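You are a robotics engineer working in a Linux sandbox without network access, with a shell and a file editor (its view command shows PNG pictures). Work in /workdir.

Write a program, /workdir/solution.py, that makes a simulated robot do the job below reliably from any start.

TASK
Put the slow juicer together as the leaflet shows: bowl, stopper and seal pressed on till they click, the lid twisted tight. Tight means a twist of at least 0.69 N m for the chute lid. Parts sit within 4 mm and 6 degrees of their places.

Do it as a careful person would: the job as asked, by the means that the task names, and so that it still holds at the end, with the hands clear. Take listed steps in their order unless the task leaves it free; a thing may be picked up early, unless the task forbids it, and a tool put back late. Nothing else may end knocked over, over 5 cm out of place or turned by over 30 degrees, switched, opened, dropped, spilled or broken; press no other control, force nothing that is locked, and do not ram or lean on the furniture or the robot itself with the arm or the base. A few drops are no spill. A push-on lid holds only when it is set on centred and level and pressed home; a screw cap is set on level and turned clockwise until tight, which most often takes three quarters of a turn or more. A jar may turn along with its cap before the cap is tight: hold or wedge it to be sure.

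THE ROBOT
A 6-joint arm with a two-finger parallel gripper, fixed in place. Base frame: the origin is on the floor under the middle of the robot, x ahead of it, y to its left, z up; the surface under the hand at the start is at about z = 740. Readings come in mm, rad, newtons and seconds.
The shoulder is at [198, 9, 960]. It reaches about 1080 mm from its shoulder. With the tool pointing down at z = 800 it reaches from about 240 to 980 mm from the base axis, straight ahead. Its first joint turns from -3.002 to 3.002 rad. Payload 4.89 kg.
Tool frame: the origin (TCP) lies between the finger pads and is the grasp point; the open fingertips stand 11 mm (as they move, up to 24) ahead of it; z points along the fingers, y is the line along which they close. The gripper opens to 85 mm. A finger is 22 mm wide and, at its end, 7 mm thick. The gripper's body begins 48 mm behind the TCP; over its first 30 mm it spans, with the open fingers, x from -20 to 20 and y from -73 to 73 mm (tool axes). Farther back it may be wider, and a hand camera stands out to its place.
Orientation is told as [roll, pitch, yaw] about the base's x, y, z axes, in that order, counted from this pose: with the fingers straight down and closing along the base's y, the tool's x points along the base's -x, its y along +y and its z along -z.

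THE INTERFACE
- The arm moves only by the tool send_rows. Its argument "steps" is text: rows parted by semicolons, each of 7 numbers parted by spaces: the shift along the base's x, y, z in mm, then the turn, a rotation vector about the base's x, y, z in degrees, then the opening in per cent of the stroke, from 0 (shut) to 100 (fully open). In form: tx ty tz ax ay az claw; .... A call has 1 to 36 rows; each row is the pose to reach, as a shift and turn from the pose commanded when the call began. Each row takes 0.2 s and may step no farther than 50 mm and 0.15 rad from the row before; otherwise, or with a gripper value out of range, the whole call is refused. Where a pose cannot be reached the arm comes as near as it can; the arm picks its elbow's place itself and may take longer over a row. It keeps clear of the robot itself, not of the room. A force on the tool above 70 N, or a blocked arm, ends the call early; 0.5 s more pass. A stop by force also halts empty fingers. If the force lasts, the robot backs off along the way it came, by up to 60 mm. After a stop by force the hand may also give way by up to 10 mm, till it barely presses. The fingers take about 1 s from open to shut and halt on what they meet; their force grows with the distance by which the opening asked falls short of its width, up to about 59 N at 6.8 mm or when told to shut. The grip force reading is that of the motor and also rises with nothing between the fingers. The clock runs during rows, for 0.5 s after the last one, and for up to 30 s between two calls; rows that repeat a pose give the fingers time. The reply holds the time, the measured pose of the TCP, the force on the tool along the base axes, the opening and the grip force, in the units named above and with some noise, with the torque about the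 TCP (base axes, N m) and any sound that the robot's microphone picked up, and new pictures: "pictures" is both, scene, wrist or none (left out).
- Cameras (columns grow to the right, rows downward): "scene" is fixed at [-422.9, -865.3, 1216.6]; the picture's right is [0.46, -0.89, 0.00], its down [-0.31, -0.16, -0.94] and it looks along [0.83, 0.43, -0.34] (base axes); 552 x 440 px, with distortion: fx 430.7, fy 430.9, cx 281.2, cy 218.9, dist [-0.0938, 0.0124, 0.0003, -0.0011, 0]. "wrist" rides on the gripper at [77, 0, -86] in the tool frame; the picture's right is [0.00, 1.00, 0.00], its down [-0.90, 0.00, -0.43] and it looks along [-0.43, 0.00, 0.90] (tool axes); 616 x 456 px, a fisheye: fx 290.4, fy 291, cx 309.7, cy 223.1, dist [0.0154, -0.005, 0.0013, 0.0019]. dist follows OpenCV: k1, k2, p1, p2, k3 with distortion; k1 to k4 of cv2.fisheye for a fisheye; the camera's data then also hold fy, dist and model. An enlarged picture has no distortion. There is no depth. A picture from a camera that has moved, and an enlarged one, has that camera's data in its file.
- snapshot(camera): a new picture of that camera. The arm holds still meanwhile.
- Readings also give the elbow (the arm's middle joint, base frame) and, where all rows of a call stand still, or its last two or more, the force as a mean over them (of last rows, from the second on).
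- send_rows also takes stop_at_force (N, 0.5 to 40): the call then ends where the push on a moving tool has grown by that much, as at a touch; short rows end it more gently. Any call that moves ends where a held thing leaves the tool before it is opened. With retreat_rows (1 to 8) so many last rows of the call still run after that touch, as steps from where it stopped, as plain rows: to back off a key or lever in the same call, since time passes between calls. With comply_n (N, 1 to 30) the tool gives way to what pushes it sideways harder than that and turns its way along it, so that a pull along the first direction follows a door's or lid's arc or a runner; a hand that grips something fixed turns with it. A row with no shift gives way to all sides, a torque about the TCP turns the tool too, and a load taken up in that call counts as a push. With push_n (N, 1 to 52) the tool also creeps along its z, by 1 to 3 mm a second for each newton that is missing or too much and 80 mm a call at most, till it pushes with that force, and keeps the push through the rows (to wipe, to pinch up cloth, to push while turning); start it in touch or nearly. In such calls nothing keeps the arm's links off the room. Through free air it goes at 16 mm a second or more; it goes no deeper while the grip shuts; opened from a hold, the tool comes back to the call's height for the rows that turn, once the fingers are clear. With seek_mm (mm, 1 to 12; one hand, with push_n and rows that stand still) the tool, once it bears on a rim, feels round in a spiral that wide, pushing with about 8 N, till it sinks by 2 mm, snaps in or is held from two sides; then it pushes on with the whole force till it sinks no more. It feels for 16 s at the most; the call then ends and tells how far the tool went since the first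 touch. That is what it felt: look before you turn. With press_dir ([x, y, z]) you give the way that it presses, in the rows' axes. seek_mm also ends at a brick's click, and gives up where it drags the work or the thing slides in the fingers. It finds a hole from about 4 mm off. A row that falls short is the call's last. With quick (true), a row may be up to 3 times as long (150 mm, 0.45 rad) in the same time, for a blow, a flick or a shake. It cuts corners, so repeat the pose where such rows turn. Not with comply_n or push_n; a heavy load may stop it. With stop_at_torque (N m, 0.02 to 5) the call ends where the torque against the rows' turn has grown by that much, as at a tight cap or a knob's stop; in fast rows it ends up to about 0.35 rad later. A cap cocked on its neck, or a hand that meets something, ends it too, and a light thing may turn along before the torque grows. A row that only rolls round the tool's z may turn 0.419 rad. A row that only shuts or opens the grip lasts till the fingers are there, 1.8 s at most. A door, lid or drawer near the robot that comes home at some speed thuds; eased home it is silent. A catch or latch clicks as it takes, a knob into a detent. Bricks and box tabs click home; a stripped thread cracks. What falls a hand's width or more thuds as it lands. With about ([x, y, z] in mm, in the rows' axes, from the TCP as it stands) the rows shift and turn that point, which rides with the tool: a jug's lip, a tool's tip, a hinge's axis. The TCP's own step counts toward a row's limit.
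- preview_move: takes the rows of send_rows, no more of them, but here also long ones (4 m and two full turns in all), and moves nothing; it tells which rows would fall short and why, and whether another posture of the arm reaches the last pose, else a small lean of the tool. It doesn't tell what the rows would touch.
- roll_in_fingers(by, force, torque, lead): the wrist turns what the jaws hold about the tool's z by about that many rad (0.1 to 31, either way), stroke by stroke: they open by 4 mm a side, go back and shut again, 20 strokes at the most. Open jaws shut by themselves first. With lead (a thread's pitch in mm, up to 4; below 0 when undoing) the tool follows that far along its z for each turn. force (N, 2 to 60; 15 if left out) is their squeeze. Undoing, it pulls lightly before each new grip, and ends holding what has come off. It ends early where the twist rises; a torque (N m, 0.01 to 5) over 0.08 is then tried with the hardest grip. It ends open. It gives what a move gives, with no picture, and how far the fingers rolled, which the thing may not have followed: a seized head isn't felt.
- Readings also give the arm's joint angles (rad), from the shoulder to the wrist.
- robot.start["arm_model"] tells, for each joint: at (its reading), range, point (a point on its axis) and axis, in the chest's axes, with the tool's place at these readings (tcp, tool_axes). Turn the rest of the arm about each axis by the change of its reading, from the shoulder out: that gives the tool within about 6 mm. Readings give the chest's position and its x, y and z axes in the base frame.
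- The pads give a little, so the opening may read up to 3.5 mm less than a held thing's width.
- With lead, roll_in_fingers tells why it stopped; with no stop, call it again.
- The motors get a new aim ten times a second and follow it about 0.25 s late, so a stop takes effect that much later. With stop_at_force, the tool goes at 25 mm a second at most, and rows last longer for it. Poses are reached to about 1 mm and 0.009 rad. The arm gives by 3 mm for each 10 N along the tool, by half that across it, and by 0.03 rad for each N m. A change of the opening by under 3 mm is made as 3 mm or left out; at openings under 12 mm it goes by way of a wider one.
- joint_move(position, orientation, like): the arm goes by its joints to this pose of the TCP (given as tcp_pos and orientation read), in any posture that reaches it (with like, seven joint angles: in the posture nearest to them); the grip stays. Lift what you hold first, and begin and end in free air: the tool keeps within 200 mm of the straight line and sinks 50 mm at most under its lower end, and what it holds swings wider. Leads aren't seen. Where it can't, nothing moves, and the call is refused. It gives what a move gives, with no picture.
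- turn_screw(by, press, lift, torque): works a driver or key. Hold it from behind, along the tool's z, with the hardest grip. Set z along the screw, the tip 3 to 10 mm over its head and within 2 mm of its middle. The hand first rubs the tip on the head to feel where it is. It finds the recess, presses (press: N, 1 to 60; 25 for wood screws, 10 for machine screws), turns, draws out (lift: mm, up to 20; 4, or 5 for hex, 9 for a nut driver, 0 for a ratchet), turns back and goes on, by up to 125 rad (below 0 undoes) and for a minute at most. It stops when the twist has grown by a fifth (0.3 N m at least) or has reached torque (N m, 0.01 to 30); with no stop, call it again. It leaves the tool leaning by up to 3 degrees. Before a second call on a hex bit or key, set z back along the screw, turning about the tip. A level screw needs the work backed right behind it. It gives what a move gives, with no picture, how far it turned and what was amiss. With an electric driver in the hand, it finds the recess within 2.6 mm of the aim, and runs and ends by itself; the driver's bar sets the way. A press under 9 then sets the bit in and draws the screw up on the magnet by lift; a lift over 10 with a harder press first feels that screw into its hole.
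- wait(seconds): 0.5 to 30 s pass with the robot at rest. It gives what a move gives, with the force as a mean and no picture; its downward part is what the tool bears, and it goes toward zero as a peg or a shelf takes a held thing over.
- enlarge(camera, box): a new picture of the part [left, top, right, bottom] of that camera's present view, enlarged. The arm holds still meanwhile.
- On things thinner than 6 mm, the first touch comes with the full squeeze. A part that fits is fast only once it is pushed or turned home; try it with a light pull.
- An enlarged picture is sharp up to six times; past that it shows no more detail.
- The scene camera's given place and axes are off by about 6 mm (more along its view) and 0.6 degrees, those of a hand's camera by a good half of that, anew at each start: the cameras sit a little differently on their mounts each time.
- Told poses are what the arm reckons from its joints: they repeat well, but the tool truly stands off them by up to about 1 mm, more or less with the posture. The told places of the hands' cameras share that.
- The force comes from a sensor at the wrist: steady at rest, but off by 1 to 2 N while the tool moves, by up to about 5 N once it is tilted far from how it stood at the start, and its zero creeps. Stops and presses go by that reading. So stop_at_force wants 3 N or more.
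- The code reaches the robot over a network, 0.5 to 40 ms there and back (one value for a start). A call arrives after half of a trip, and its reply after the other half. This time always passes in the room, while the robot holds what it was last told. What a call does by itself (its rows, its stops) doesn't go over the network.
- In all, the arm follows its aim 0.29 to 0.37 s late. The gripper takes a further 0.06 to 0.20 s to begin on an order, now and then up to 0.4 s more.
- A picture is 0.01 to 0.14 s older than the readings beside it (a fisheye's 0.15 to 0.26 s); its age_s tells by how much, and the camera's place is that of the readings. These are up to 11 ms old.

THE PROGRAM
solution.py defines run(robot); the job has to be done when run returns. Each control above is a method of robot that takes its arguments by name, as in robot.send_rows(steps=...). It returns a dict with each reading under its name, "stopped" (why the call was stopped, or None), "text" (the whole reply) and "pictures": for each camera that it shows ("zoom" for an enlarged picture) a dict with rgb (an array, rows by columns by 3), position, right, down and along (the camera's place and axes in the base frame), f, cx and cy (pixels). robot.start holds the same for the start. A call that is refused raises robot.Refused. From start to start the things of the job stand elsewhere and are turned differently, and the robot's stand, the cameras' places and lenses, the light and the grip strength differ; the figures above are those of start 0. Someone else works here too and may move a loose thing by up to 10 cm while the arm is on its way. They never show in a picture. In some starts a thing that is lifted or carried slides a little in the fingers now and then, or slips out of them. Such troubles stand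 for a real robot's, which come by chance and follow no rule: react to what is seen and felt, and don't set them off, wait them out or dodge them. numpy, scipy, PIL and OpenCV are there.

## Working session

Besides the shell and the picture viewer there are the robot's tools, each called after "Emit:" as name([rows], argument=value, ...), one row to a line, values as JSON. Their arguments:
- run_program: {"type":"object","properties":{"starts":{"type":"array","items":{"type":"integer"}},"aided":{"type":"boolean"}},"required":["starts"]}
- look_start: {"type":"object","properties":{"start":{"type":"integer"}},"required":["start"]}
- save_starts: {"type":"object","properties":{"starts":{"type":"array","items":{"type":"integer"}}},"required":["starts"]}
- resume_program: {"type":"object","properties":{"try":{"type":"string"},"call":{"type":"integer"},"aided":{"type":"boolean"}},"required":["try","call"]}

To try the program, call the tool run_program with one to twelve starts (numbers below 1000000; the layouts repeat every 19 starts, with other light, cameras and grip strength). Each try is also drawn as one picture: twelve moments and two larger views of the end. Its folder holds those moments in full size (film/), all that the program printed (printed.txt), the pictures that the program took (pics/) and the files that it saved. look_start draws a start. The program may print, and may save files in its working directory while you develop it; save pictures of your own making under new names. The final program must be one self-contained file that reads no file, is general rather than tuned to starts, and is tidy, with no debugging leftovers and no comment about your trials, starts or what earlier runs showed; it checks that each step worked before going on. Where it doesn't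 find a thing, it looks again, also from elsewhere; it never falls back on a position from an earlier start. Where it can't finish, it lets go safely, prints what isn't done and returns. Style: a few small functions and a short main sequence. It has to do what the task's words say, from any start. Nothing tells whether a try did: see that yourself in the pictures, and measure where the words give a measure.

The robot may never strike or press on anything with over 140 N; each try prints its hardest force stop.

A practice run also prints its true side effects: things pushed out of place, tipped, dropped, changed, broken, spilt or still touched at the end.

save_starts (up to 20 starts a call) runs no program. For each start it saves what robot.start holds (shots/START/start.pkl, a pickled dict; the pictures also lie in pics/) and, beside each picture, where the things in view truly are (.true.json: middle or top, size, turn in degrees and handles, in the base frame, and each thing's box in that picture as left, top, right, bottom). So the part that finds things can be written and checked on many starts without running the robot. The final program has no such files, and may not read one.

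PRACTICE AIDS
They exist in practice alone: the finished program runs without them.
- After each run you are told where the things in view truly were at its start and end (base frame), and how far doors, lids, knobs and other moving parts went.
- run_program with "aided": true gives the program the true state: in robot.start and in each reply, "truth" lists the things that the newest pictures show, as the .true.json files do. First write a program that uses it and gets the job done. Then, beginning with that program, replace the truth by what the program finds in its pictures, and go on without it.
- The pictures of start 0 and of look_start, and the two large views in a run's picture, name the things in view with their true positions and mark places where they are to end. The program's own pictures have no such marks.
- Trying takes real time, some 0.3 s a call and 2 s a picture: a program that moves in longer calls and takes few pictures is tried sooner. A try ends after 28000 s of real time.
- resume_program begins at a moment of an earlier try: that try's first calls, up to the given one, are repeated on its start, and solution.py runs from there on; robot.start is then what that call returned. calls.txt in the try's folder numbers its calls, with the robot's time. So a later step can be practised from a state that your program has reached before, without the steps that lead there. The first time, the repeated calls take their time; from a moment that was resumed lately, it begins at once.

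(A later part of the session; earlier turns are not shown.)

```bash
cd /workdir; cat src/1_vision.py
```

```text
"""Assembles the slow juicer in the order of its leaflet.

Every part is found, and measured again in the fingers, by fitting its known
outline to enlarged pictures of the hand camera. Lengths are in mm, angles in
degrees, poses are 4 x 4 matrices.
"""
import itertools
from dataclasses import dataclass

import cv2
import numpy as np
from scipy.optimize import least_squares
from scipy.spatial.transform import Rotation

TABLE = 740.0
X, Y, Z = np.eye(3)


# ---------------------------------------------------------------- geometry

def shift(x=0.0, y=0.0, z=0.0):
    pose = np.eye(4)
    pose[:3, 3] = x, y, z
    return pose


def turn(vector):
    """The pose that turns by a rotation vector given in degrees."""
    pose = np.eye(4)
    pose[:3, :3] = cv2.Rodrigues(np.radians(np.asarray(vector, float)))[0]
    return pose


def turn_of(pose):
    return Rotation.from_matrix(pose[:3, :3]).as_rotvec(degrees=True)


def nudge(six):
    return shift(*six[:3]) @ turn(six[3:])


def carry(pose, points):
    return points @ pose[:3, :3].T + pose[:3, 3]


def unit(vectors):
    return vectors / (np.linalg.norm(vectors, axis=-1, keepdims=True) + 1e-9)


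def heading(vector):
    return np.degrees(np.arctan2(vector[1], vector[0]))


def angle_between(a, b):
    return np.degrees(np.arccos(np.clip(unit(a) @ unit(b), -1, 1)))


def tilt_of(pose):
    return angle_between(pose[:3, 2], Z)


def wrap(angle):
    return (angle + 180) % 360 - 180


def grid(*axes):
    return np.stack(np.meshgrid(*axes, indexing="ij"), -1).reshape(-1, len(axes))


def span(half, step):
    return np.arange(-int(half / step), int(half / step) + 1) * step


inv, norm = np.linalg.inv, np.linalg.norm


# ------------------------------------------------------------------ shapes

def ring(radius, z, x=0.0, y=0.0, arc=(0, 360)):
    """Points on a level circle, each with its tangent (n x 6)."""
    count = max(8, int((12 + radius) * (arc[1] - arc[0]) / 360))
    a = np.radians(np.linspace(*arc, count, endpoint=False) + 1)
    return np.c_[x + radius * np.cos(a), y + radius * np.sin(a), z + 0 * a,
                 -np.sin(a), np.cos(a), 0 * a]


def line(a, b):
    """Points on a straight edge, each with its tangent (n x 6)."""
    a, b = np.array(a, float), np.array(b, float)
    count = max(2, int(norm(b - a) / 3.5))
    steps = (np.arange(count)[:, None] + 0.5) / count
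    return np.c_[a + steps * (b - a), np.tile(unit(b - a), (count, 1))]


class Shape:
    """A turned body, given as coloured (radius, height) outlines, with further edges."""

    def __init__(self, *outlines, extra=()):
        self.solid = np.zeros((700, 300), np.uint8)
        self.walls, self.sides, self.patches, corners = [], [], {}, {}
        for colour, numbers in outlines:
            outline = np.reshape(numbers, (-1, 2)).astype(float)
            if colour != "clear":
                cv2.fillPoly(self.solid, [np.int32(outline * 4 + [0, 8])], 1)
            for before, a, b in zip(np.roll(outline, 1, axis=0), outline, np.roll(outline, -1, axis=0)):
                self.walls.append((a, b))
                if a[0] > 0 and angle_between(a - before, b - a) > 35:
                    corners[tuple(a)] = ring(*a)
                if abs(b[1] - a[1]) > 5 and min(a[0], b[0]) > 0:
                    self.sides.append((a, b))
                if norm(b - a) > 3.5 and max(a[0], b[0]) > 0:
                    self.patches[colour] = np.vstack([*self.patches.get(colour, []), *ring(*(a + b) / 2)[::3, :3]])
        self.solid = cv2.erode(self.solid, np.ones((3, 3), np.uint8))
        self.round = Shape(*outlines) if len(extra) else self
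        self.rims = np.vstack([*corners.values(), *extra])
        self.radius, self.height = np.max(self.walls, axis=(0, 1))
        self.hull = np.vstack([self.rims[::4, :3], ring(self.radius, 0)[::4, :3]])

    def rests(self):
        """The poses in which it can rest on a table, from upright to upside down."""
        a, b = np.transpose(self.walls, (1, 0, 2))
        r, z = ((a + b) / 2).T
        centre = np.array([0, np.average(z, weights=r * r * (b - a)[:, 1])])
        outline = cv2.convexHull(np.float32([*a, *a * [-1, 1]]))[:, 0]
        poses = {}
        for a, b in zip(outline, np.roll(outline, -1, axis=0)):
            up = unit(b - a)[::-1] * [-1, 1]
            if up[0] < 0.01 and 1.5 < (centre - a) @ unit(b - a) < norm(b - a) - 1.5:
                tilt = abs(heading(up[::-1]))
                poses[tilt] = shift(self.height / 2 * up[0], 0, -a @ up) @ turn(tilt * Y)
        return [poses[tilt] for tilt in sorted(poses)]

    def distance(self, points):
        """How far these points, given in the shape's frame, are from its surface."""
        a, b = np.transpose(self.walls, (1, 0, 2))
        offset = np.c_[np.hypot(points[:, 0], points[:, 1]), points[:, 2]][:, None] - a
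        share = np.clip((offset * (b - a)).sum(-1) / ((b - a) ** 2).sum(-1), 0, 1)
        return norm(offset - share[..., None] * (b - a), axis=-1).min(axis=1)

    def shows(self, points, eye):
        """Which of these points the body itself does not hide from the eye."""
        depth = np.geomspace(0.6, 2.2 * max(self.radius, self.height / 2), 110)
        ray = points[:, None] + unit(eye - points)[:, None] * depth[:, None]
        rows = np.clip(ray[..., 2] * 4 + 8, 0, 699).astype(int)
        cols = np.clip(np.hypot(ray[..., 0], ray[..., 1]) * 4, 0, 299).astype(int)
        return ~self.solid[rows, cols].any(axis=1)

    def edges(self, eye):
        """The rims and silhouettes that are seen from the eye."""
        found = [self.rims]
        for (r0, z0), (r1, z1) in self.sides:
            cosine = (r0 + (r1 - r0) / (z1 - z0) * (eye[2] - z0)) / (np.hypot(*eye[:2]) + 1e-6)
            for sign in (1, -1) if abs(cosine) < 0.9 else ():
                a = np.arctan2(eye[1], eye[0]) + sign * np.arccos(cosine)
                way = np.array([np.cos(a), np.sin(a), 0])
                found.append(line(r0 * way + z0 * Z, r1 * way + z1 * Z))
        found = np.vstack(found)
        return found[self.shows(found[:, :3], eye)]


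def mat_rings():
    for s, radius in itertools.product((1, -1), (35.85, 37.9)):
        yield ring(radius, 12.9, s * 100.9, arc=(-90 * s - 30, -90 * s + 210))


def mat_edges():
    yield from mat_rings()
    for s in (1, -1):
        for t in (1, -1):
            start = {(1, 1): 0, (-1, 1): 90, (-1, -1): 180, (1, -1): 270}[s, t]
            yield ring(40, 6, s * 103, t * 20, arc=(start, start + 90))
            yield line((s * 20, t * 60, 6), (s * 103, t * 60, 6))
        yield line((s * 143, -20, 6), (s * 143, 20, 6))


def bowl_edges():
    yield from (ring(11.45, 25.3, 84.7), ring(8.55, 25.3, 84.7), line((-96.3, -14, 16.3), (-96.3, 14, 16.3)))
    for s in (1, -1):
        yield line((-94, s * 16.45, 16.3), (-58, s * 16.45, 16.3))
        yield line((58, s * 10.85, 8.6), (76, s * 10.85, 8.6))


def auger_edges():
    t = np.linspace(0, 1, 50)
    for start, (r0, r1, bulge, z0, z1) in itertools.product(
            (0, 180), ((29.5, 18, 5.5, 3.9, 40.6), (25.8, 13.45, 8.8, 8.5, 44.2))):
        radius, a = r0 + (r1 - r0) * t + bulge * t * (1 - t), np.radians(start + 457 * t)
        points = np.c_[radius * np.cos(a), radius * np.sin(a), z0 + (z1 - z0) * t]
        yield np.c_[points, unit(np.gradient(points, axis=0))]


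MOTOR_BODY = [("red", [0, 8, 57.9, 8, 51, 90, 55.9, 108, 0, 108]),
              ("dark", [0, 108, 55.9, 108, 55.9, 114, 19.5, 114, 19.5, 118, 17, 120.8, 0, 120.8])]
SHAPES = {
    "body": Shape(*MOTOR_BODY),
    "motor": Shape(*MOTOR_BODY, extra=list(mat_rings())),
    "mat": Shape(*MOTOR_BODY, extra=list(mat_edges())),
    "cup": Shape(("dark", [0, 0, 32.6, 0, 33.75, 70, 30.7, 70, 29.7, 4.5, 0, 4.5])),
    "beaker": Shape(("clear", [0, 0, 32.7, 0, 32.8, 4.4, 0, 4.4]),
                    ("clear", [29.7, 4.4, 32.8, 4.4, 33.75, 70, 30.7, 70])),
    "sieve": Shape(("green", [24.5, 0, 26.9, 0, 29.5, 14, 34.8, 14, 34.8, 28, 31.75, 28, 31.75, 18,
                              26.8, 14, 24.5, 3]), ("white", [0, 0, 24.5, 0, 24.5, 3, 0, 3])),
    "bowl": Shape(("dark", [20.1, 0, 55.9, 0, 55.9, 6, 20.1, 6]),
                  ("clear", [52.9, 6, 55.9, 6, 55.3, 51.1, 53.7, 51.1]), extra=list(bowl_edges())),
    "seal": Shape(("white", [7.1, 0, 23.85, 0, 23.85, 3, 12.95, 3, 12.95, 13.9, 7.1, 13.9])),
    "stopper": Shape(("green", [0, 0, 5, 0, 6.5, 2.3, 6.5, 14, 10.93, 14, 10.93, 26.8, 10.3, 28, 0, 28])),
    "frame": Shape(("dark", [46.1, 52, 51.4, 52, 51.4, 59.8, 47.1, 59.8]),
                   ("dark", [43.6, 0, 51.4, 0, 51.4, 6, 43.6, 6])),
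    "basket": Shape(("brown", [41.5, 56.3, 44.6, 56.3, 44.6, 73, 41.5, 73]),
                    ("dark", [32.7, 5.5, 35.5, 5.5, 44.6, 56.3, 41.5, 56.3]),
                    ("brown", [24.5, 0, 34.6, 0, 35.5, 5.5, 24.5, 5.5])),
    "auger": Shape(("brown", [0, 0, 25.6, 0, 25.3, 11, 22.8, 22, 18.8, 33, 13.9, 44, 0, 44]),
                   ("brown", [0, 44, 6.9, 44, 6.65, 59.2, 0, 59.2]), extra=list(auger_edges())),
    "lid": Shape(("dark", [56.8, 0, 60.2, 0, 60.2, 7.4, 56.8, 7.4]),
                 ("clear", [56.8, 7.4, 60.2, 7.4, 60, 40, 57.9, 44, 22, 44, 22, 96, 18.9, 97, 18.9, 40,
                            56.8, 40])),
    "hopper": Shape(("red", [23, 0, 26, 0, 26, 14, 29, 15, 45.65, 34.1, 45.65, 44, 42.55, 44,
                             42.55, 34.3, 24.85, 16.2, 19.2, 16.2, 19.2, 14, 23, 14])),
    "pusher": Shape(("dark", [0, 0, 17.7, 0, 17.7, 50, 23.35, 50, 23.35, 53.8, 10.95, 53.8, 10.95, 77,
                              13.85, 79.6, 13.8, 87.5, 0, 87.5])),
}


# ---------------------------------------------------------------- pictures

def camera_pose(picture):
    pose = shift(*picture["position"])
    pose[:3, :3] = Rotation.from_matrix(
        np.c_[picture["right"], picture["down"], picture["along"]]).as_matrix()
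    return pose


def to_pixels(lens, points):
    """Projects points given in the camera's frame."""
    xy, z = points[..., :2], points[..., 2:]
    if lens.get("model") == "fisheye":
        r = norm(xy, axis=-1, keepdims=True) + 1e-6
        a = np.arctan2(r, z)
        xy = xy / r * a * np.polyval([*lens["dist"][::-1], 1], a * a)
    else:
        xy = xy / np.maximum(z, 1)
        if lens.get("model") == "radial":
            r2 = np.minimum((xy * xy).sum(-1, keepdims=True), 2)
            xy = xy * (1 + lens["dist"][0] * r2 + lens["dist"][1] * r2 * r2)
    return xy * [lens["f"], lens.get("fy", lens["f"])] + [lens["cx"], lens["cy"]]


def sample(image, pixels, border=cv2.BORDER_CONSTANT):
    where = np.ascontiguousarray(pixels, np.float32)
    return np.concatenate([cv2.remap(image, where[i:i + 30000], None, cv2.INTER_LINEAR,
                                     borderMode=border) for i in range(0, len(where), 30000)])


class View:
    """A picture with its camera; `hand` is the tool's pose and opening at that time."""

    def __init__(self, picture, pose, hand=None):
        self.lens, self.pose, self.hand = picture, pose, hand
        self.blurred, self.masks, self.screens = {}, {}, []
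        self.size = np.array(picture["rgb"].shape[1::-1])
        self.tone = cv2.GaussianBlur(np.sqrt(picture["rgb"].astype(np.float32)), (0, 0), 1.1)
        dx, dy = (cv2.Sobel(self.tone, -1, i, 1 - i) / 8 for i in (1, 0))
        power = (dx * dx + dy * dy).sum(-1)
        self.noise = max(np.sqrt(np.percentile(power, 40)), 0.015)
        self.slant = np.dstack([(dx * dx - dy * dy).sum(-1), 2 * (dx * dy).sum(-1)])
        self.slant /= (power + np.float32(3 * self.noise) ** 2)[..., None]

    def pixels(self, points):
        return to_pixels(self.lens, carry(inv(self.pose), points))

    def spread(self, points, poses):
        """The pixels of a shape's points for each of its poses."""
        local = (inv(self.pose) @ poses).astype(np.float32)
        turned = points.astype(np.float32) @ local[:, :3, :3].transpose(0, 2, 1)
        return to_pixels(self.lens, turned + local[:, None, :3, 3])

    def scale(self, point):
        """Pixels to the mm at this point."""
        return self.lens["f"] / norm(point - self.pose[:3, 3])

    def shows(self, points):
        """Which points lie inside the picture and not behind the hand or a screening part."""
        pixels = self.pixels(points)
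        inside = ((pixels > 3) & (pixels < self.size - 4)).all(axis=1)
        for shape, pose in self.screens:
            inside &= shape.shows(carry(inv(pose), points), carry(inv(pose), self.pose[:3, 3]))
        if self.hand is None:
            return inside
        tool, width = self.hand
        steps = np.linspace(0, 1, 40)[:, None, None]
        eye, ends = carry(inv(tool), self.pose[:3, 3]), carry(inv(tool), points)
        ends = eye + (ends - eye) * np.minimum(1, 115 / np.maximum(ends[:, 2:] - eye[2], 1))
        x, y, z = np.abs(eye + steps * (ends - eye) + 200 * Z).transpose(2, 0, 1)
        back = 200 + tip_reach(width) - z
        finger = (back > -2) & (x < 13) & (y > width / 2 - 1.5) & (y < width / 2 + 10)
        links = (back > 36) & (x < 21) & (y < 75) & (y > width / 2 - 0.7 * (back - 34))
        return inside & ~(finger | links | ((z < 153) & (x < 22) & (y < 75))).any(axis=0)

    def edges(self, shape, pose):
        edges = shape.edges(carry(inv(pose), self.pose[:3, 3]))
        return edges[self.shows(carry(pose, edges[:, :3]))]

    def normals(self, edges, pose):
        pixels = self.pixels(carry(pose, edges[:, :3]))
        along = unit(self.pixels(carry(pose, edges[:, :3] + 0.1 * edges[:, 3:])) - pixels)
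        return pixels, along[:, ::-1] * [-1, 1]

    def agreement(self, edges, poses, blur):
        """For each pose, how well the picture's edges run along the shape's (up to 1)."""
        if len(edges) < 12:
            return np.zeros(len(poses))
        sigma = round(2 * blur * self.scale(poses[len(poses) // 2, :3, 3])) / 2
        if sigma not in self.blurred:
            self.blurred[sigma] = cv2.GaussianBlur(self.slant, (0, 0), sigma + 0.1)
        n = self.normals(edges, poses[len(poses) // 2])[1]
        wanted = np.c_[n[:, 0] ** 2 - n[:, 1] ** 2, 2 * n[:, 0] * n[:, 1]]
        return (sample(self.blurred[sigma], self.spread(edges[:, :3], poses)) * wanted).sum(-1).mean(-1)

    def match(self, edges, pose, reach):
        """The picture's edge within `reach` mm of each model point: where, and how trusty."""
        pixels, normals = self.normals(edges, pose)
        scale = self.scale(carry(pose, edges[:, :3]).mean(axis=0))
        steps = span(max(2.0, reach * scale) + 1, 0.5)
        across = pixels[:, None] + steps[:, None] * normals[:, None]
        along = (normals[:, ::-1] * [-1, 1])[:, None]
        tone = sum(sample(self.tone, across + k * along, cv2.BORDER_REPLICATE) for k in (-3, -1, 1, 3))
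        slope, steps = norm(tone[:, 2:] - tone[:, :-2], axis=2) / 4, steps[1:-1]
        best = (slope * (1 - 0.5 * (steps / steps[-1]) ** 2))[:, 1:-1].argmax(axis=1) + 1
        a, b, c = (slope[np.arange(len(best)), best + k] for k in (-1, 0, 1))
        offset = steps[best] + 0.25 * np.clip((c - a) / (2 * b - a - c + 1e-6), -2, 2)
        trust = (b >= np.maximum(a, c)) * b ** 2 / (b ** 2 + (4 * self.noise) ** 2)
        return pixels + offset[:, None] * normals, normals * (trust / scale)[:, None]

    def mask(self, colour, wood):
        """Where the picture has this colour, as set against the table's wood."""
        if not self.masks:
            r, g, b = np.moveaxis(np.log((self.tone ** 2 + 2) / wood), 2, 0)
            plain = (r - b < -0.13) & (r - g > -0.42)
            self.masks = {"green": r - g < -0.42, "red": r - g > 0.4,
                          "brown": (r - b > 0.08) & (np.abs(r - g) < 0.4), "dark": plain & (g < 0),
                          "white": plain & (g > -0.1), "clear": plain & (g > -0.3)}
        return self.masks[colour].astype(np.float32)

    def colouring(self, shape, poses, wood):
        """For each pose, how well the shape's colours are found in the picture (up to 1)."""
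        pose, hits = poses[len(poses) // 2], [np.zeros((len(poses), 1))]
        eye = carry(inv(pose), self.pose[:3, 3])
        for colour, points in shape.patches.items():
            points = points[shape.shows(points, eye) & self.shows(carry(pose, points))]
            points = points[::1 + len(points) * len(poses) // 600000]
            if len(points):
                hits.append(sample(self.mask(colour, wood), self.spread(points, poses)))
        return np.minimum(1.0, 0.3 + np.hstack(hits).mean(axis=1))

    def rating(self, shape, pose, wood):
        """How well the shape at this pose fits the picture, in edges and colours (up to 1)."""
        edges = self.edges(shape, pose)
        whole = len(edges) / len(shape.edges(carry(inv(pose), self.pose[:3, 3])))
        fit = self.agreement(edges, pose[None], 0) * self.colouring(shape, pose[None], wood)
        return fit[0] * min(1.0, whole / 0.6)


def tip_reach(width):
    """How far the fingertips stand ahead of the TCP at this opening."""
    return np.interp(width, [0, 22, 42, 68, 85], [23.6, 23.9, 22.2, 17, 11])


def best_of(view, shape, poses, blur):
    """Of these poses, the one that agrees best with the picture."""
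    edges = view.edges(shape, poses[len(poses) // 2])
    edges = edges[::1 + len(edges) * len(poses) // 1500000]
    return poses[view.agreement(edges, poses, blur).argmax()]


def best_turned(view, shape, pose, turns, offsets, blur):
    """The best of the pose's turns about the vertical, each shifted by each level offset."""
    upright, best = shift(*pose[:3, 3]), []
    for angle in turns:
        poses = slid(upright @ turn(angle * Z) @ inv(upright) @ pose, offsets)
        scores = view.agreement(view.edges(shape, poses[len(poses) // 2]), poses, blur)
        best.append((scores.max(), poses[scores.argmax()]))
    return max(best, key=lambda found: found[0])[1]


def slid(pose, offsets):
    """The pose shifted by each of these level offsets."""
    poses = np.tile(pose, (len(offsets), 1, 1))
    poses[:, :2, 3] += offsets
    return poses


def fit_edges(views, shape, model, size, reaches, poses=None):
    """Fits model(x), which gives the shape's pose for each view, to the views' edges."""
    x = np.zeros(size)
    for reach in reaches:
        seen = []
        for i, (view, pose) in enumerate(zip(views, poses or model(x))):
            edges = view.edges(shape, pose)
            if len(edges) >= 12:
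                seen.append((i, edges[:, :3], *view.match(edges, pose, reach)))

        def misses(x):
            trial = model(x)
            off = np.concatenate([((views[i].pixels(carry(trial[i], points)) - found) * weight).sum(1)
                                  for i, points, found, weight in seen] + [[0]]) * 3 / reach
            return np.r_[off / (1 + off * off) ** 0.3, x]
        x, poses = least_squares(misses, x, max_nfev=15).x, None
    return x


def refine(views, shape, pose, slack, axes=None, reaches=(1.6, 0.9, 0.6, 0.6)):
    """The pose fitted closely; `slack` is its freedom along and about `axes`."""
    axes = shift(*pose[:3, 3]) if axes is None else axes
    inner = inv(axes) @ pose

    def model(x):
        return [axes @ nudge(x * slack) @ inner] * len(views)
    return model(fit_edges(views, shape, model, 6, reaches))[0]
```

```bash
cd /workdir; cat src/2_arm.py src/3_find.py
```

```text
# ------------------------------------------------------- the arm and the room

DOWN = turn(180 * Y)
SHOULDER = np.array([60.0, 0.0, 960.0])
UPPER_ARM, FOREARM, WRIST_SIDE, WRIST_LINK, WRIST_TO_TCP = 425, 392, 134, 100, 242
STROKE = 85.0
FINGER_BALLS = 24


def arm_posture(tools, leeway=0):
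    """For tool poses: whether the arm gets there, its last joint's angle, balls round its links."""
    ahead, along = -tools[:, :3, 0], tools[:, :3, 2]
    wrist = tools[:, :3, 3] - WRIST_TO_TCP * along
    out = wrist - SHOULDER
    radius = np.hypot(out[:, 0], out[:, 1])
    swing = np.arctan2(out[:, 1], out[:, 0]) - np.arcsin(np.minimum(1, WRIST_SIDE / radius))
    side = np.c_[-np.sin(swing), np.cos(swing), 0 * swing]
    link = unit(np.cross(along, side))
    knuckle = wrist - WRIST_LINK * link
    chord = knuckle - WRIST_SIDE * side - SHOULDER
    length = norm(chord, axis=1, keepdims=True)
    cosine = np.clip((UPPER_ARM ** 2 + length ** 2 - FOREARM ** 2) / (2 * UPPER_ARM * length), -1, 1)
    elbow = SHOULDER + UPPER_ARM * (cosine * chord + np.sqrt(1 - cosine ** 2) * np.cross(chord, side)) / length
    roll = np.degrees(np.arctan2((np.cross(link, ahead) * along).sum(1), (link * ahead).sum(1)))
    reached = np.min([UPPER_ARM + FOREARM - 14 - length[:, 0], length[:, 0] - 230, radius - 290,
                      90 - 100 * np.abs((along * side).sum(1)), 167 - np.abs(roll),
                      3 * (np.degrees(swing) + 105), norm(chord + 200 * Z, axis=1) - 300], axis=0) > -leeway
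    links = [(SHOULDER + 138 * side, elbow + 138 * side, 7, 62), (elbow + 138 * side, elbow, 3, 65),
             (elbow, SHOULDER + chord, 9, 46), (SHOULDER + chord - 20 * side, knuckle, 4, 48),
             (knuckle - 20 * link, wrist, 4, 48), (wrist - 20 * along, wrist + 130 * along, 7, 42)]
    balls = [np.c_[a + (b - a) * t, np.full(len(tools), r)]
             for a, b, count, r in links for t in np.linspace(0, 1, count)]
    return reached, roll, np.stack(balls, axis=1)


def hand_balls(width):
    """Balls (x, y, z, radius) round the fingers, then the gripper and its camera, in the tool's frame."""
    tip, half = tip_reach(width), width / 2
    balls = [(x, s * (half + 3.5), tip - back, 3.6)
             for s in (1, -1) for x in (-7.5, 0, 7.5) for back in (3.6, 11, 20, 30)]
    balls += [(82, 0, -95, 21), (55, 0, -110, 12), (-46, 0, -92, 20), (-46, 0, -112, 20), (0, 0, -70, 22)]
    for s in (1, -1):
        balls += [(0, s * (half + 14), tip - 48, 16), (0, s * (half / 2 + 36), tip / 2 - 56, 17),
                  (0, s * 55, -70, 18), (0, s * 25, -70, 22)]
    return np.array(balls, float)


class Room:
    """Where the juicer and the parts were last seen, and how much space that leaves."""

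    def __init__(self):
        self.motor = self.wood = None
        self.parts = {}

    def gap(self, points, skip=(), floor=True):
        """Distance from each point to the nearest thing, with or without the table top."""
        gap = points[:, 2] - TABLE * floor
        if self.motor is None:
            return gap - 125
        x, y, z = carry(inv(self.motor), points).T
        walls = np.minimum(x + 385, 470 - y)
        leaflet = np.max([0.88 * (240 - y) + 0.47 * z, z - 268, -113 - x, x - 313], axis=0)
        clutter = np.maximum(540 - x, z - 340)
        mat = np.max([np.abs(x) - 143, np.abs(y) - 60, z - 10], axis=0)
        fork = np.max([np.abs(x + 58) - 9, np.abs(y) - 24, np.abs(z - 117) - 10], axis=0)
        gap = np.min([gap, walls, leaflet, clutter, mat, fork], axis=0)
        things = [("body", self.motor), ("pusher", self.motor @ shift(z=72))]
        things += [(name, pose) for name, pose in self.parts.items() if name not in skip]
        if "bowl" in self.parts and "bowl" not in skip:
            things += [("seal", self.parts["bowl"] @ shift(x, 0, 12)) for x in (-80, 76)]
        for name, pose in things:
            shape, local = SHAPES[name], carry(inv(pose), points)
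            near = norm(local - shape.height / 2 * Z, axis=1) < gap + shape.radius + shape.height / 2
            gap[near] = np.minimum(gap[near], shape.distance(local[near]))
        return gap

    def spaces(self, tools, balls, skip=(), leeway=0):
        """For tool poses, the space round each ball of hand and arm; very low where out of reach."""
        reached, _, links = arm_posture(tools, leeway)
        centres = balls[:, :3] @ tools[:, :3, :3].transpose(0, 2, 1) + tools[:, None, :3, 3]
        hand = np.dstack([centres, np.tile(balls[:, 3], (len(tools), 1))])
        every = np.concatenate([hand, links], axis=1)
        spaces, every = np.full(every.shape[:2], -1000.0), every[reached]
        spaces[reached] = self.gap(every[..., :3].reshape(-1, 3), skip).reshape(every.shape[:2]) - every[..., 3]
        return spaces


def lean_and_yaw(tool):
    """The tool's lean (a level rotation vector) and its yaw, counted on as the last joint turns."""
    along = tool[:3, 2]
    lean = unit(np.cross(-Z, along)) * angle_between(-Z, along)
    yaw = heading(-(turn(-lean) @ tool)[:3, 0])
    about = heading(tool[:3, 3] - SHOULDER) - 12 - arm_posture(tool[None])[1][0]
    return np.r_[lean[:2], about + wrap(yaw - about)]


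def route(stations, step):
    """Poses about `step` mm apart through the stations, eased at each of them."""
    keys, poses = [np.r_[pose[:3, 3], lean_and_yaw(pose)] for pose in stations], []
    for a, b in zip(keys, keys[1:]):
        count = max(norm(b[:3] - a[:3]), 6 * norm(b[3:] - a[3:])) / step
        for t in np.linspace(0, 1, int(1.4 * count) + 2)[1:]:
            key = a + (b - a) * (t - 0.4 * np.sin(2 * np.pi * t) / (2 * np.pi))
            poses.append(shift(*key[:3]) @ turn([*key[3:5], 0]) @ turn(key[5] * Z) @ DOWN)
    return np.array(poses)


def drawn_in(tool):
    """The pose itself or, if it is too far off, the nearest one toward the arm's base."""
    inward = unit((SHOULDER - tool[:3, 3]) * [1, 1, 0])
    tries = slid(tool, np.arange(0, 300, 10)[:, None] * inward[:2])
    return tries[arm_posture(tries)[0].argmax()]


class Mishap(Exception):
    """A step did not go as meant; it is tried again after a fresh look."""


@dataclass
class Load:
    """The part in the fingers."""
    name: str
    pose: np.ndarray            # in the tool's frame
    width: float                # of the fingers when it was taken
    source: np.ndarray          # where it was taken from
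    bias: np.ndarray = None     # from its fit in the fingers to its true pose
    rating: float = 0.0         # of that fit when it was taken


class Hand:
    """Moves the tool, works the fingers and takes pictures."""

    def __init__(self, robot, room):
        self.robot, self.room, self.heard = robot, room, ""
        self.read(robot.start)
        self.opening = STROKE
        self.lens = robot.start["pictures"]["wrist"]
        self.mount = inv(self.pose) @ camera_pose(self.lens)
        self.correction = np.eye(4)
        self.load = None

    def read(self, reply):
        self.reply, self.width = reply, reply["width"]
        self.heard += str(reply.get("heard") or "")
        self.pose = shift(*reply["tcp_pos"])
        self.pose[:3, :3] = Rotation.from_euler("xyz", reply["orientation"]).as_matrix() @ DOWN[:3, :3]
        return reply

    def follow(self, poses, **options):
        """Runs through the poses; tells whether it got to the end without a stop that was asked for."""
        for first in range(0, len(poses), 36):
            rows = [[*(pose[:3, 3] - self.pose[:3, 3]), *turn_of(pose @ inv(self.pose)),
                     100 * self.opening / STROKE] for pose in poses[first:first + 36]]
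            text = "; ".join(" ".join(f"{value:.2f}" for value in row) for row in rows)
            stopped = self.read(self.robot.send_rows(steps=text, **options))["stopped"] or ""
            if self.load and ("left the tool" in stopped or self.width < self.load.width - 2.5):
                raise Mishap(f"the {self.let_go()} has left the fingers")
            if any("out of reach" in key for key in self.reply):
                raise Mishap("a pose is out of reach")
            if stopped and not options and "left the tool" not in stopped:
                raise Mishap("the hand has met something")
            if stopped:
                return False
        return True

    def let_go(self):
        """Notes that the held part is loose again, where the fingers last had it."""
        load, self.load = self.load, None
        self.room.parts[load.name] = self.pose @ load.pose
        return load.name

    def glide(self, goal, step=25, **options):
        """Goes straight to the goal."""
        for _ in range(2):
            poses = route([self.pose, goal], step)
            arrived = self.follow([*poses, poses[-1]], **options)
            if arrived or "left the tool" not in self.reply["stopped"]:
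                break
        return arrived

    def settle(self, goal, point=np.zeros(3)):
        """Goes to a goal nearby and works off what this point of the tool falls short by."""
        self.glide(goal, 15)
        for leeway in np.arange(0.45, 0.9, 0.08):
            miss = carry(goal, point) - carry(self.pose, point)
            if norm(miss[:2]) < leeway:
                break
            self.follow([shift(*0.8 * miss) @ self.pose] * 2)

    def rise(self, height, step=15, **options):
        """Goes straight up, or down, from where the tool is."""
        return self.glide(shift(z=height) @ self.pose, step, **options)

    def fingers(self, opening):
        self.opening = float(np.clip(opening, 0, STROKE))
        self.follow([self.pose] * 3)

    def balls(self):
        balls = hand_balls(self.width)
        if self.load:
            points = carry(self.load.pose, SHAPES[self.load.name].hull)
            balls = np.vstack([balls, np.c_[points, np.full(len(points), 3)]])
        return balls

    def plan(self, goal):
        """Stations of the lowest way to the goal that keeps clear of everything."""
        ways, balls = [[self.pose, goal]], self.balls()
        for height in np.arange(max(min(self.pose[2, 3], goal[2, 3]), TABLE + 120), 1300, 35):
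            up, over = (drawn_in(shift(z=max(0, height - end[2, 3])) @ end) for end in (self.pose, goal))
            ways.append([self.pose, up, over, goal])
        rated = []
        for way in ways:
            poses = route(way, 25)
            space = self.room.spaces(np.array([self.pose, *poses]), balls, leeway=7).min(axis=1)
            away = np.array([norm(poses[:, :2, 3] - end[:2, 3], axis=1) for end in (self.pose, goal)])
            wanted = np.minimum(25, (np.maximum(space[[0, -1], None], -5) - 3 + away / 4).min(axis=0))
            lowest = (poses[:, 2, :3] @ balls[:, :3].T - balls[:, 3]).min(axis=1) + poses[:, 2, 3]
            low = lowest - TABLE - np.minimum(105, 2 * away.min(axis=0) - 20)
            rated.append(min((space[1:] - wanted).min(), low.min()))
            if rated[-1] >= 0:
                break
        if max(rated) < 0: log("tight", max(rated), self.pose[:3, 3], goal[:3, 3])
        if max(rated) < -22:
            raise Mishap("there is no clear way")
        return ways[int(np.argmax(rated))]

    def travel(self, goal):
        """Goes to the goal round whatever is in the way."""
        poses = route(self.plan(goal), 30 if self.load else 42)
        if not self.follow([*poses, poses[-1]]):
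            raise Mishap("a move was cut short")

    def picture(self, points):
        """An enlarged picture that holds these points."""
        pixels = to_pixels(self.lens, carry(inv(self.pose @ self.mount), points))
        size = np.array(self.lens["rgb"].shape[1::-1])
        low = np.clip(pixels.min(axis=0) - 4, 0, size - 40)
        high = np.clip(pixels.max(axis=0) + 4, low + 39, size - 1)
        picture = self.robot.enlarge(camera="wrist", box=[int(v) for v in (*low, *high)])["pictures"]["zoom"]
        tool = camera_pose(picture) @ inv(self.mount)
        tool[:3, 3] = self.pose[:3, 3]
        return View(picture, tool @ self.mount @ self.correction, (tool, self.width))

    def picture_round(self, centre, radius):
        across = (self.pose @ self.mount)[:3, :2]
        return self.picture(centre + radius * np.vstack([across.T, -across.T]))

    def face(self, centre, distance, yaw=None, pitch=5):
        """Goes where the camera has a free view of this spot."""
        yaw = heading(centre - SHOULDER) if yaw is None else yaw
        choices = grid(span(180, 20), np.arange(-45, 16, 10), [1, 1.2, 1.45, 1.8])
        sight = turn(-10 * Y)[:3, 2] * distance
        tools = np.array([shift(*centre) @ turn((yaw + a) * Z) @ turn(b * Y) @ DOWN
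                          @ shift(*-(self.mount[:3, 3] + c * sight)) for a, b, c in choices])
        eyes = (tools @ self.mount)[:, :3, 3]
        rays = centre + unit(eyes - centre)[:, None] * np.linspace(100, distance, 8)[:, None]
        free = self.room.gap(rays.reshape(-1, 3)).reshape(len(tools), -1).min(axis=1)
        space = self.room.spaces(tools, self.balls()).min(axis=1)
        cost = (np.abs(choices[:, 0]) / 8 + np.abs(choices[:, 1] - pitch) + 50 * choices[:, 2]
                + 10 * np.maximum(0, 30 - space) + 2 * np.maximum(0, 30 - free))
        self.travel(tools[cost.argmin()])

    def look(self, centre, radius, distance, yaw=None, pitch=5):
        self.face(centre, distance, yaw, pitch)
        return self.picture_round(centre, radius)


# ---------------------------------------------------------- finding the juicer

def spot_motor(picture):
    """Roughly where the red motor with its dark top stands in the scene camera's picture."""
    view = View(picture, camera_pose(picture))
    r, g, b = np.moveaxis(view.tone ** 2 + 2, 2, 0)
    spots = grid(span(1100, 8), span(1100, 8), [TABLE])
    right, ahead = view.pose[:3, 0], unit(view.pose[:3, 2] * [1, 1, 0])

    def share(mask, offsets):
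        return sample(mask.astype(np.float32), view.pixels(spots[:, None] + offsets)).mean(axis=1)
    red = share(r > 2.3 * g, [s * right + z * Z - 25 * ahead for s in (-40, 0, 40) for z in (35, 60, 85)])
    dark = share(r < 1.4 * b, [s * right + 114 * Z for s in (-35, 35)])
    likely = spots[np.argsort(-red - dark / 2)[:150]]
    return best_of(view, SHAPES["body"], slid(shift(z=TABLE), likely[:, :2]), 3)


def fit_motor(view, rough):
    """The motor's pose in a view from above: x toward the juice side, y away from its lettering."""
    pose = best_turned(view, SHAPES["mat"], rough, np.arange(0, 180, 3), grid(span(72, 4), span(72, 4)), 3)
    pose = best_turned(view, SHAPES["mat"], pose, span(3, 0.5), grid(span(5, 1), span(5, 1)), 1)
    lettering = grid(np.r_[-110:-80, 80:100], np.r_[-54:-45], [8])

    def brightness(pose):
        return np.percentile(sample(view.tone, view.pixels(carry(pose, lettering))[None]), 90)
    return max(pose, pose @ turn(180 * Z), key=brightness)


def calibrate(views, pose):
    """Fits both the motor's pose and the camera's seat on the hand to views from all round."""
    seat_slack, pose_slack = np.array([3, 3, 3, 0.4, 0.4, 0.4]), np.array([5, 5, 0, 0, 0, 2])

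    def model(x):
        seat, moved = inv(nudge(x[:6] * seat_slack)), pose @ nudge(x[6:] * pose_slack)
        return [view.pose @ seat @ inv(view.pose) @ moved for view in views]

    def alone(view):
        offsets = grid(span(16, 1), span(16, 1))
        rough = best_of(view, SHAPES["mat"], slid(pose, offsets), 1.5)
        return refine([view], SHAPES["mat"], rough, [3, 3, 4, 0.4, 0.4, 1], reaches=(4, 3, 2, 1.5))
    first = fit_edges(views, SHAPES["mat"], model, 12, (2, 2, 1.5), [alone(view) for view in views])
    x = fit_edges(views, SHAPES["motor"], model, 12, (1.2, 0.9, 0.7), model(first))
    return nudge(x[:6] * seat_slack), pose @ nudge(x[6:] * pose_slack)


def find_juicer(hand, room):
    rough = spot_motor(hand.robot.start["pictures"]["scene"])
    room.motor = fit_motor(hand.look(carry(rough, 60 * Z), 190, 400), rough)
    views, facing = [], heading(room.motor[:3, 1])
    for x, yaw, pitch in ((0, 0, -25), (-120, 0, 5), (120, 0, 5), (0, 80, 5), (0, 150, 5), (0, -100, -15)):
        hand.face(carry(room.motor, x * X + 60 * Z), 280, facing + yaw, pitch)
        views.append(hand.picture(carry(room.motor, SHAPES["motor"].hull)))
    hand.correction, room.motor = calibrate(views, room.motor)
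```

```bash
cd /workdir; cat src/4_parts.py
```

```text
# ----------------------------------------------------------- finding the parts

@dataclass
class Part:
    """Where a part belongs on the motor, and how the fingers take it."""
    seat: tuple         # x and z of its foot in the motor's frame
    sink: float         # how far it goes down from first entering to its seat
    width: float        # of what the fingers close on
    tips: float         # height of the fingertips over its foot
    wall: float = 0.0   # radius of the wall that is pinched; 0 where it is taken across
    squeeze: float = 8  # by how much the opening asked falls short of the width
    waist: tuple = ()   # height, width and wall radius where it is taken to be turned over
    press: tuple = ()   # height of the face and opening of the fingers that click it home


PARTS = {
    "cup": Part((-100.9, 9.2), 5, 67, 44, squeeze=4, waist=(40, 66.6, 0)),
    "beaker": Part((100.9, 9.2), 5, 67, 44, squeeze=4, waist=(40, 66.6, 0)),
    "sieve": Part((100.9, 65), 14, 69.8, 15.5, squeeze=4, waist=(20, 69.6, 0)),
    "bowl": Part((0, 115.1), 48, 3, 26, wall=54.4, waist=(42, 3, 54.4), press=(6, 43)),
    "stopper": Part((84.7, 126.6), 14, 21.8, 16, squeeze=5, waist=(16.8, 21.8, 0), press=(28, 0)),
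    "seal": Part((0, 121.8), 42, 25.9, 4.2, squeeze=10, waist=(1.5, 47.7, 0), press=(3, 32)),
    "frame": Part((0, 122), 46, 5, 48.5, wall=48.8, waist=(56, 5, 48.8)),
    "basket": Part((0, 122), 60, 3, 62, wall=43.05, waist=(12, 73, 0)),
    "auger": Part((0, 136), 58, 13.8, 46, waist=(20, 46, 0)),
    "lid": Part((0, 156), 38, 44, 68, waist=(66, 44, 0)),
    "hopper": Part((0, 238), 14, 3, 35.5, wall=44.1, waist=(7, 52, 0)),
    "pusher": Part((0, 204), 52, 27.6, 75, waist=(36, 35.4, 0)),
}
ON_TABLE = [4, 4, 0, 0, 0, 0]
SURE = 0.4


def peaks(view, shape, rest, half, count, wood):
    """The likeliest level shifts of this resting pose, by the picture's edges and colours."""
    step = float(np.clip(half / 60, 1.5, 3))
    offsets = grid(span(half, step), span(half, step))
    edges = shape.edges(carry(inv(rest), view.pose[:3, 3]))
    poses = slid(rest, offsets)
    scores = view.agreement(edges[::1 + len(edges) // 110], poses, step / 2) * view.colouring(shape, poses, wood)
    for _ in range(count):
        best = offsets[scores.argmax()]
        scores[norm(offsets - best, axis=1) < 12] = -1
        yield slid(rest, best[None])[0]


def best_spin(view, shape, pose, half):
    """The pose turned about its own axis till the edges that tell its turn fit best."""
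    keys = shape.rims[len(shape.round.rims):]

    def support(pose):
        eye = carry(inv(pose), view.pose[:3, 3])
        seen = keys[view.shows(carry(pose, keys[:, :3])) & shape.shows(keys[:, :3], eye)]
        return view.agreement(seen, pose[None], 0.6)[0] * len(seen)
    return max((pose @ turn(a * Z) for a in span(half, 1.25)), key=support) if len(keys) else pose


def pin_down(view, shape, pose):
    """Fits a part on the table that is known to within a few mm."""
    upright = shift(*pose[:3, 3])
    pose = best_of(view, shape.round, slid(pose, grid(span(4, 0.8), span(4, 0.8))), 0.5)
    if abs(pose[2, 2]) < 0.9:
        pose = best_turned(view, shape, pose, span(12, 3), grid(span(6, 1), span(6, 1)), 0.7)
    elif shape.round is not shape:
        pose = best_spin(view, shape, pose, 180)
    else:
        return refine([view], shape, pose, ON_TABLE)
    return refine([view], shape, pose, [4, 4, 0, 0, 0, 2], upright)


def sightings(view, name, rests, half, wood):
    """Rated poses of the part round these resting poses, two for each way to rest, the best first."""
    shape, found = SHAPES[name], []
    for _, alike in itertools.groupby(rests, lambda rest: round(tilt_of(rest))):
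        rough = [pose for rest in alike for pose in peaks(view, shape.round, rest, half, 1 if half < 30 else 4, wood)]
        rough.sort(key=lambda pose: -view.rating(shape.round, pose, wood))
        found += [pin_down(view, shape, pose) for pose in rough[:2]]
    return sorted(((view.rating(shape, pose, wood), pose) for pose in found), key=lambda s: -s[0])


def middle(name, pose):
    return carry(pose, SHAPES[name].height / 2 * Z)


def taken(room, name, pose):
    """Whether another part is known to stand at this spot of the table."""
    return any(norm(middle(name, pose) - middle(other, at)) < 0.8 * SHAPES[other].radius
               for other, at in room.parts.items() if other != name)


def table_spots(room):
    return [room.motor @ shift(x, y) for x, y in
            ((260, -140), (260, 130), (0, 170), (-260, 160), (-260, -140), (0, -170))]


def survey(hand, room):
    """Looks over the table round the motor and notes where the parts stand."""
    views = [hand.look(carry(spot, 30 * Z), 200, 430) for spot in table_spots(room)]
    room.wood = np.median([view.tone[::9, ::9] ** 2 + 2 for view in views], axis=(0, 1, 2))
    found = []
    for name, (view, spot) in itertools.product(PARTS, zip(views, table_spots(room))):
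        rest = spot @ SHAPES[name].rests()[-1 if name == "stopper" else 0]
        found += [(rating, name, pose) for rating, pose in sightings(view, name, [rest], 230, room.wood)]
    for rating, name, pose in sorted(found, key=lambda s: -s[0]):
        if rating > SURE and name not in room.parts and not taken(room, name, pose):
            room.parts[name] = pose
            log("survey", name, rating, middle(name, pose))


def all_rests(name, spot):
    """Every way in which the part can rest on the table at this spot."""
    return [shift(*spot[:2], TABLE) @ turn(yaw * Z) @ rest for rest in SHAPES[name].rests()
            for yaw in (np.arange(0, 360, 15) if abs(rest[2, 2]) < 0.9 else [0])]


def two_views(hand, spot, radius, distance):
    """Slanted pictures of a spot from two sides."""
    first = hand.look(spot, radius, distance, heading(-hand.pose[:3, 0]), -20)
    aside = -80 if arm_posture(hand.pose[None])[1][0] < 0 else 80
    return [first, hand.look(spot, radius, distance, heading(-hand.pose[:3, 0]) + aside, -20)]


def seen_resting(hand, room, name, spot):
    """Whether the part rests on the table near this spot, in whatever way; notes its pose."""
    shape, spot = SHAPES[name], np.r_[spot[:2], TABLE + SHAPES[name].height / 2]
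    views = two_views(hand, spot, 55 + shape.radius, 170 + shape.radius)
    poses = [refine(views, shape, pose, [4, 4, 0, 0, 0, 2], shift(*pose[:3, 3])) for view in views
             for _, pose in sightings(view, name, all_rests(name, spot), 35, room.wood)[:4]]
    ratings = [np.mean([view.rating(shape, pose, room.wood) for view in views]) for pose in poses]
    pose = poses[np.argmax(ratings)]
    log("resting", name, np.sort(ratings)[::-1], middle(name, pose), tilt_of(pose), view=views[0], fit=(name, pose))
    log("resting#", view=views[1], fit=(name, pose))
    if max(ratings) > SURE and not taken(room, name, pose):
        room.parts[name] = pose
    return name in room.parts


def locate(hand, room, name):
    """Looks for the part where it was last seen, then round there, then all over the table."""
    last = [middle(name, room.parts.pop(name))] if name in room.parts else []
    if last and seen_resting(hand, room, name, last[0]):
        return
    for spot in last + [pose[:3, 3] for pose in table_spots(room)]:
        view = hand.look(np.r_[spot[:2], TABLE + 30], 200, 400)
        for rating, pose in sightings(view, name, all_rests(name, spot), 180, room.wood)[:2]:
            log("wide", name, rating, middle(name, pose), tilt_of(pose), view=view, fit=(name, pose))
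            if (rating > 0.75 * SURE and not taken(room, name, pose)
                    and seen_resting(hand, room, name, middle(name, pose))):
                return
    raise Mishap(f"the {name} is not found")
```

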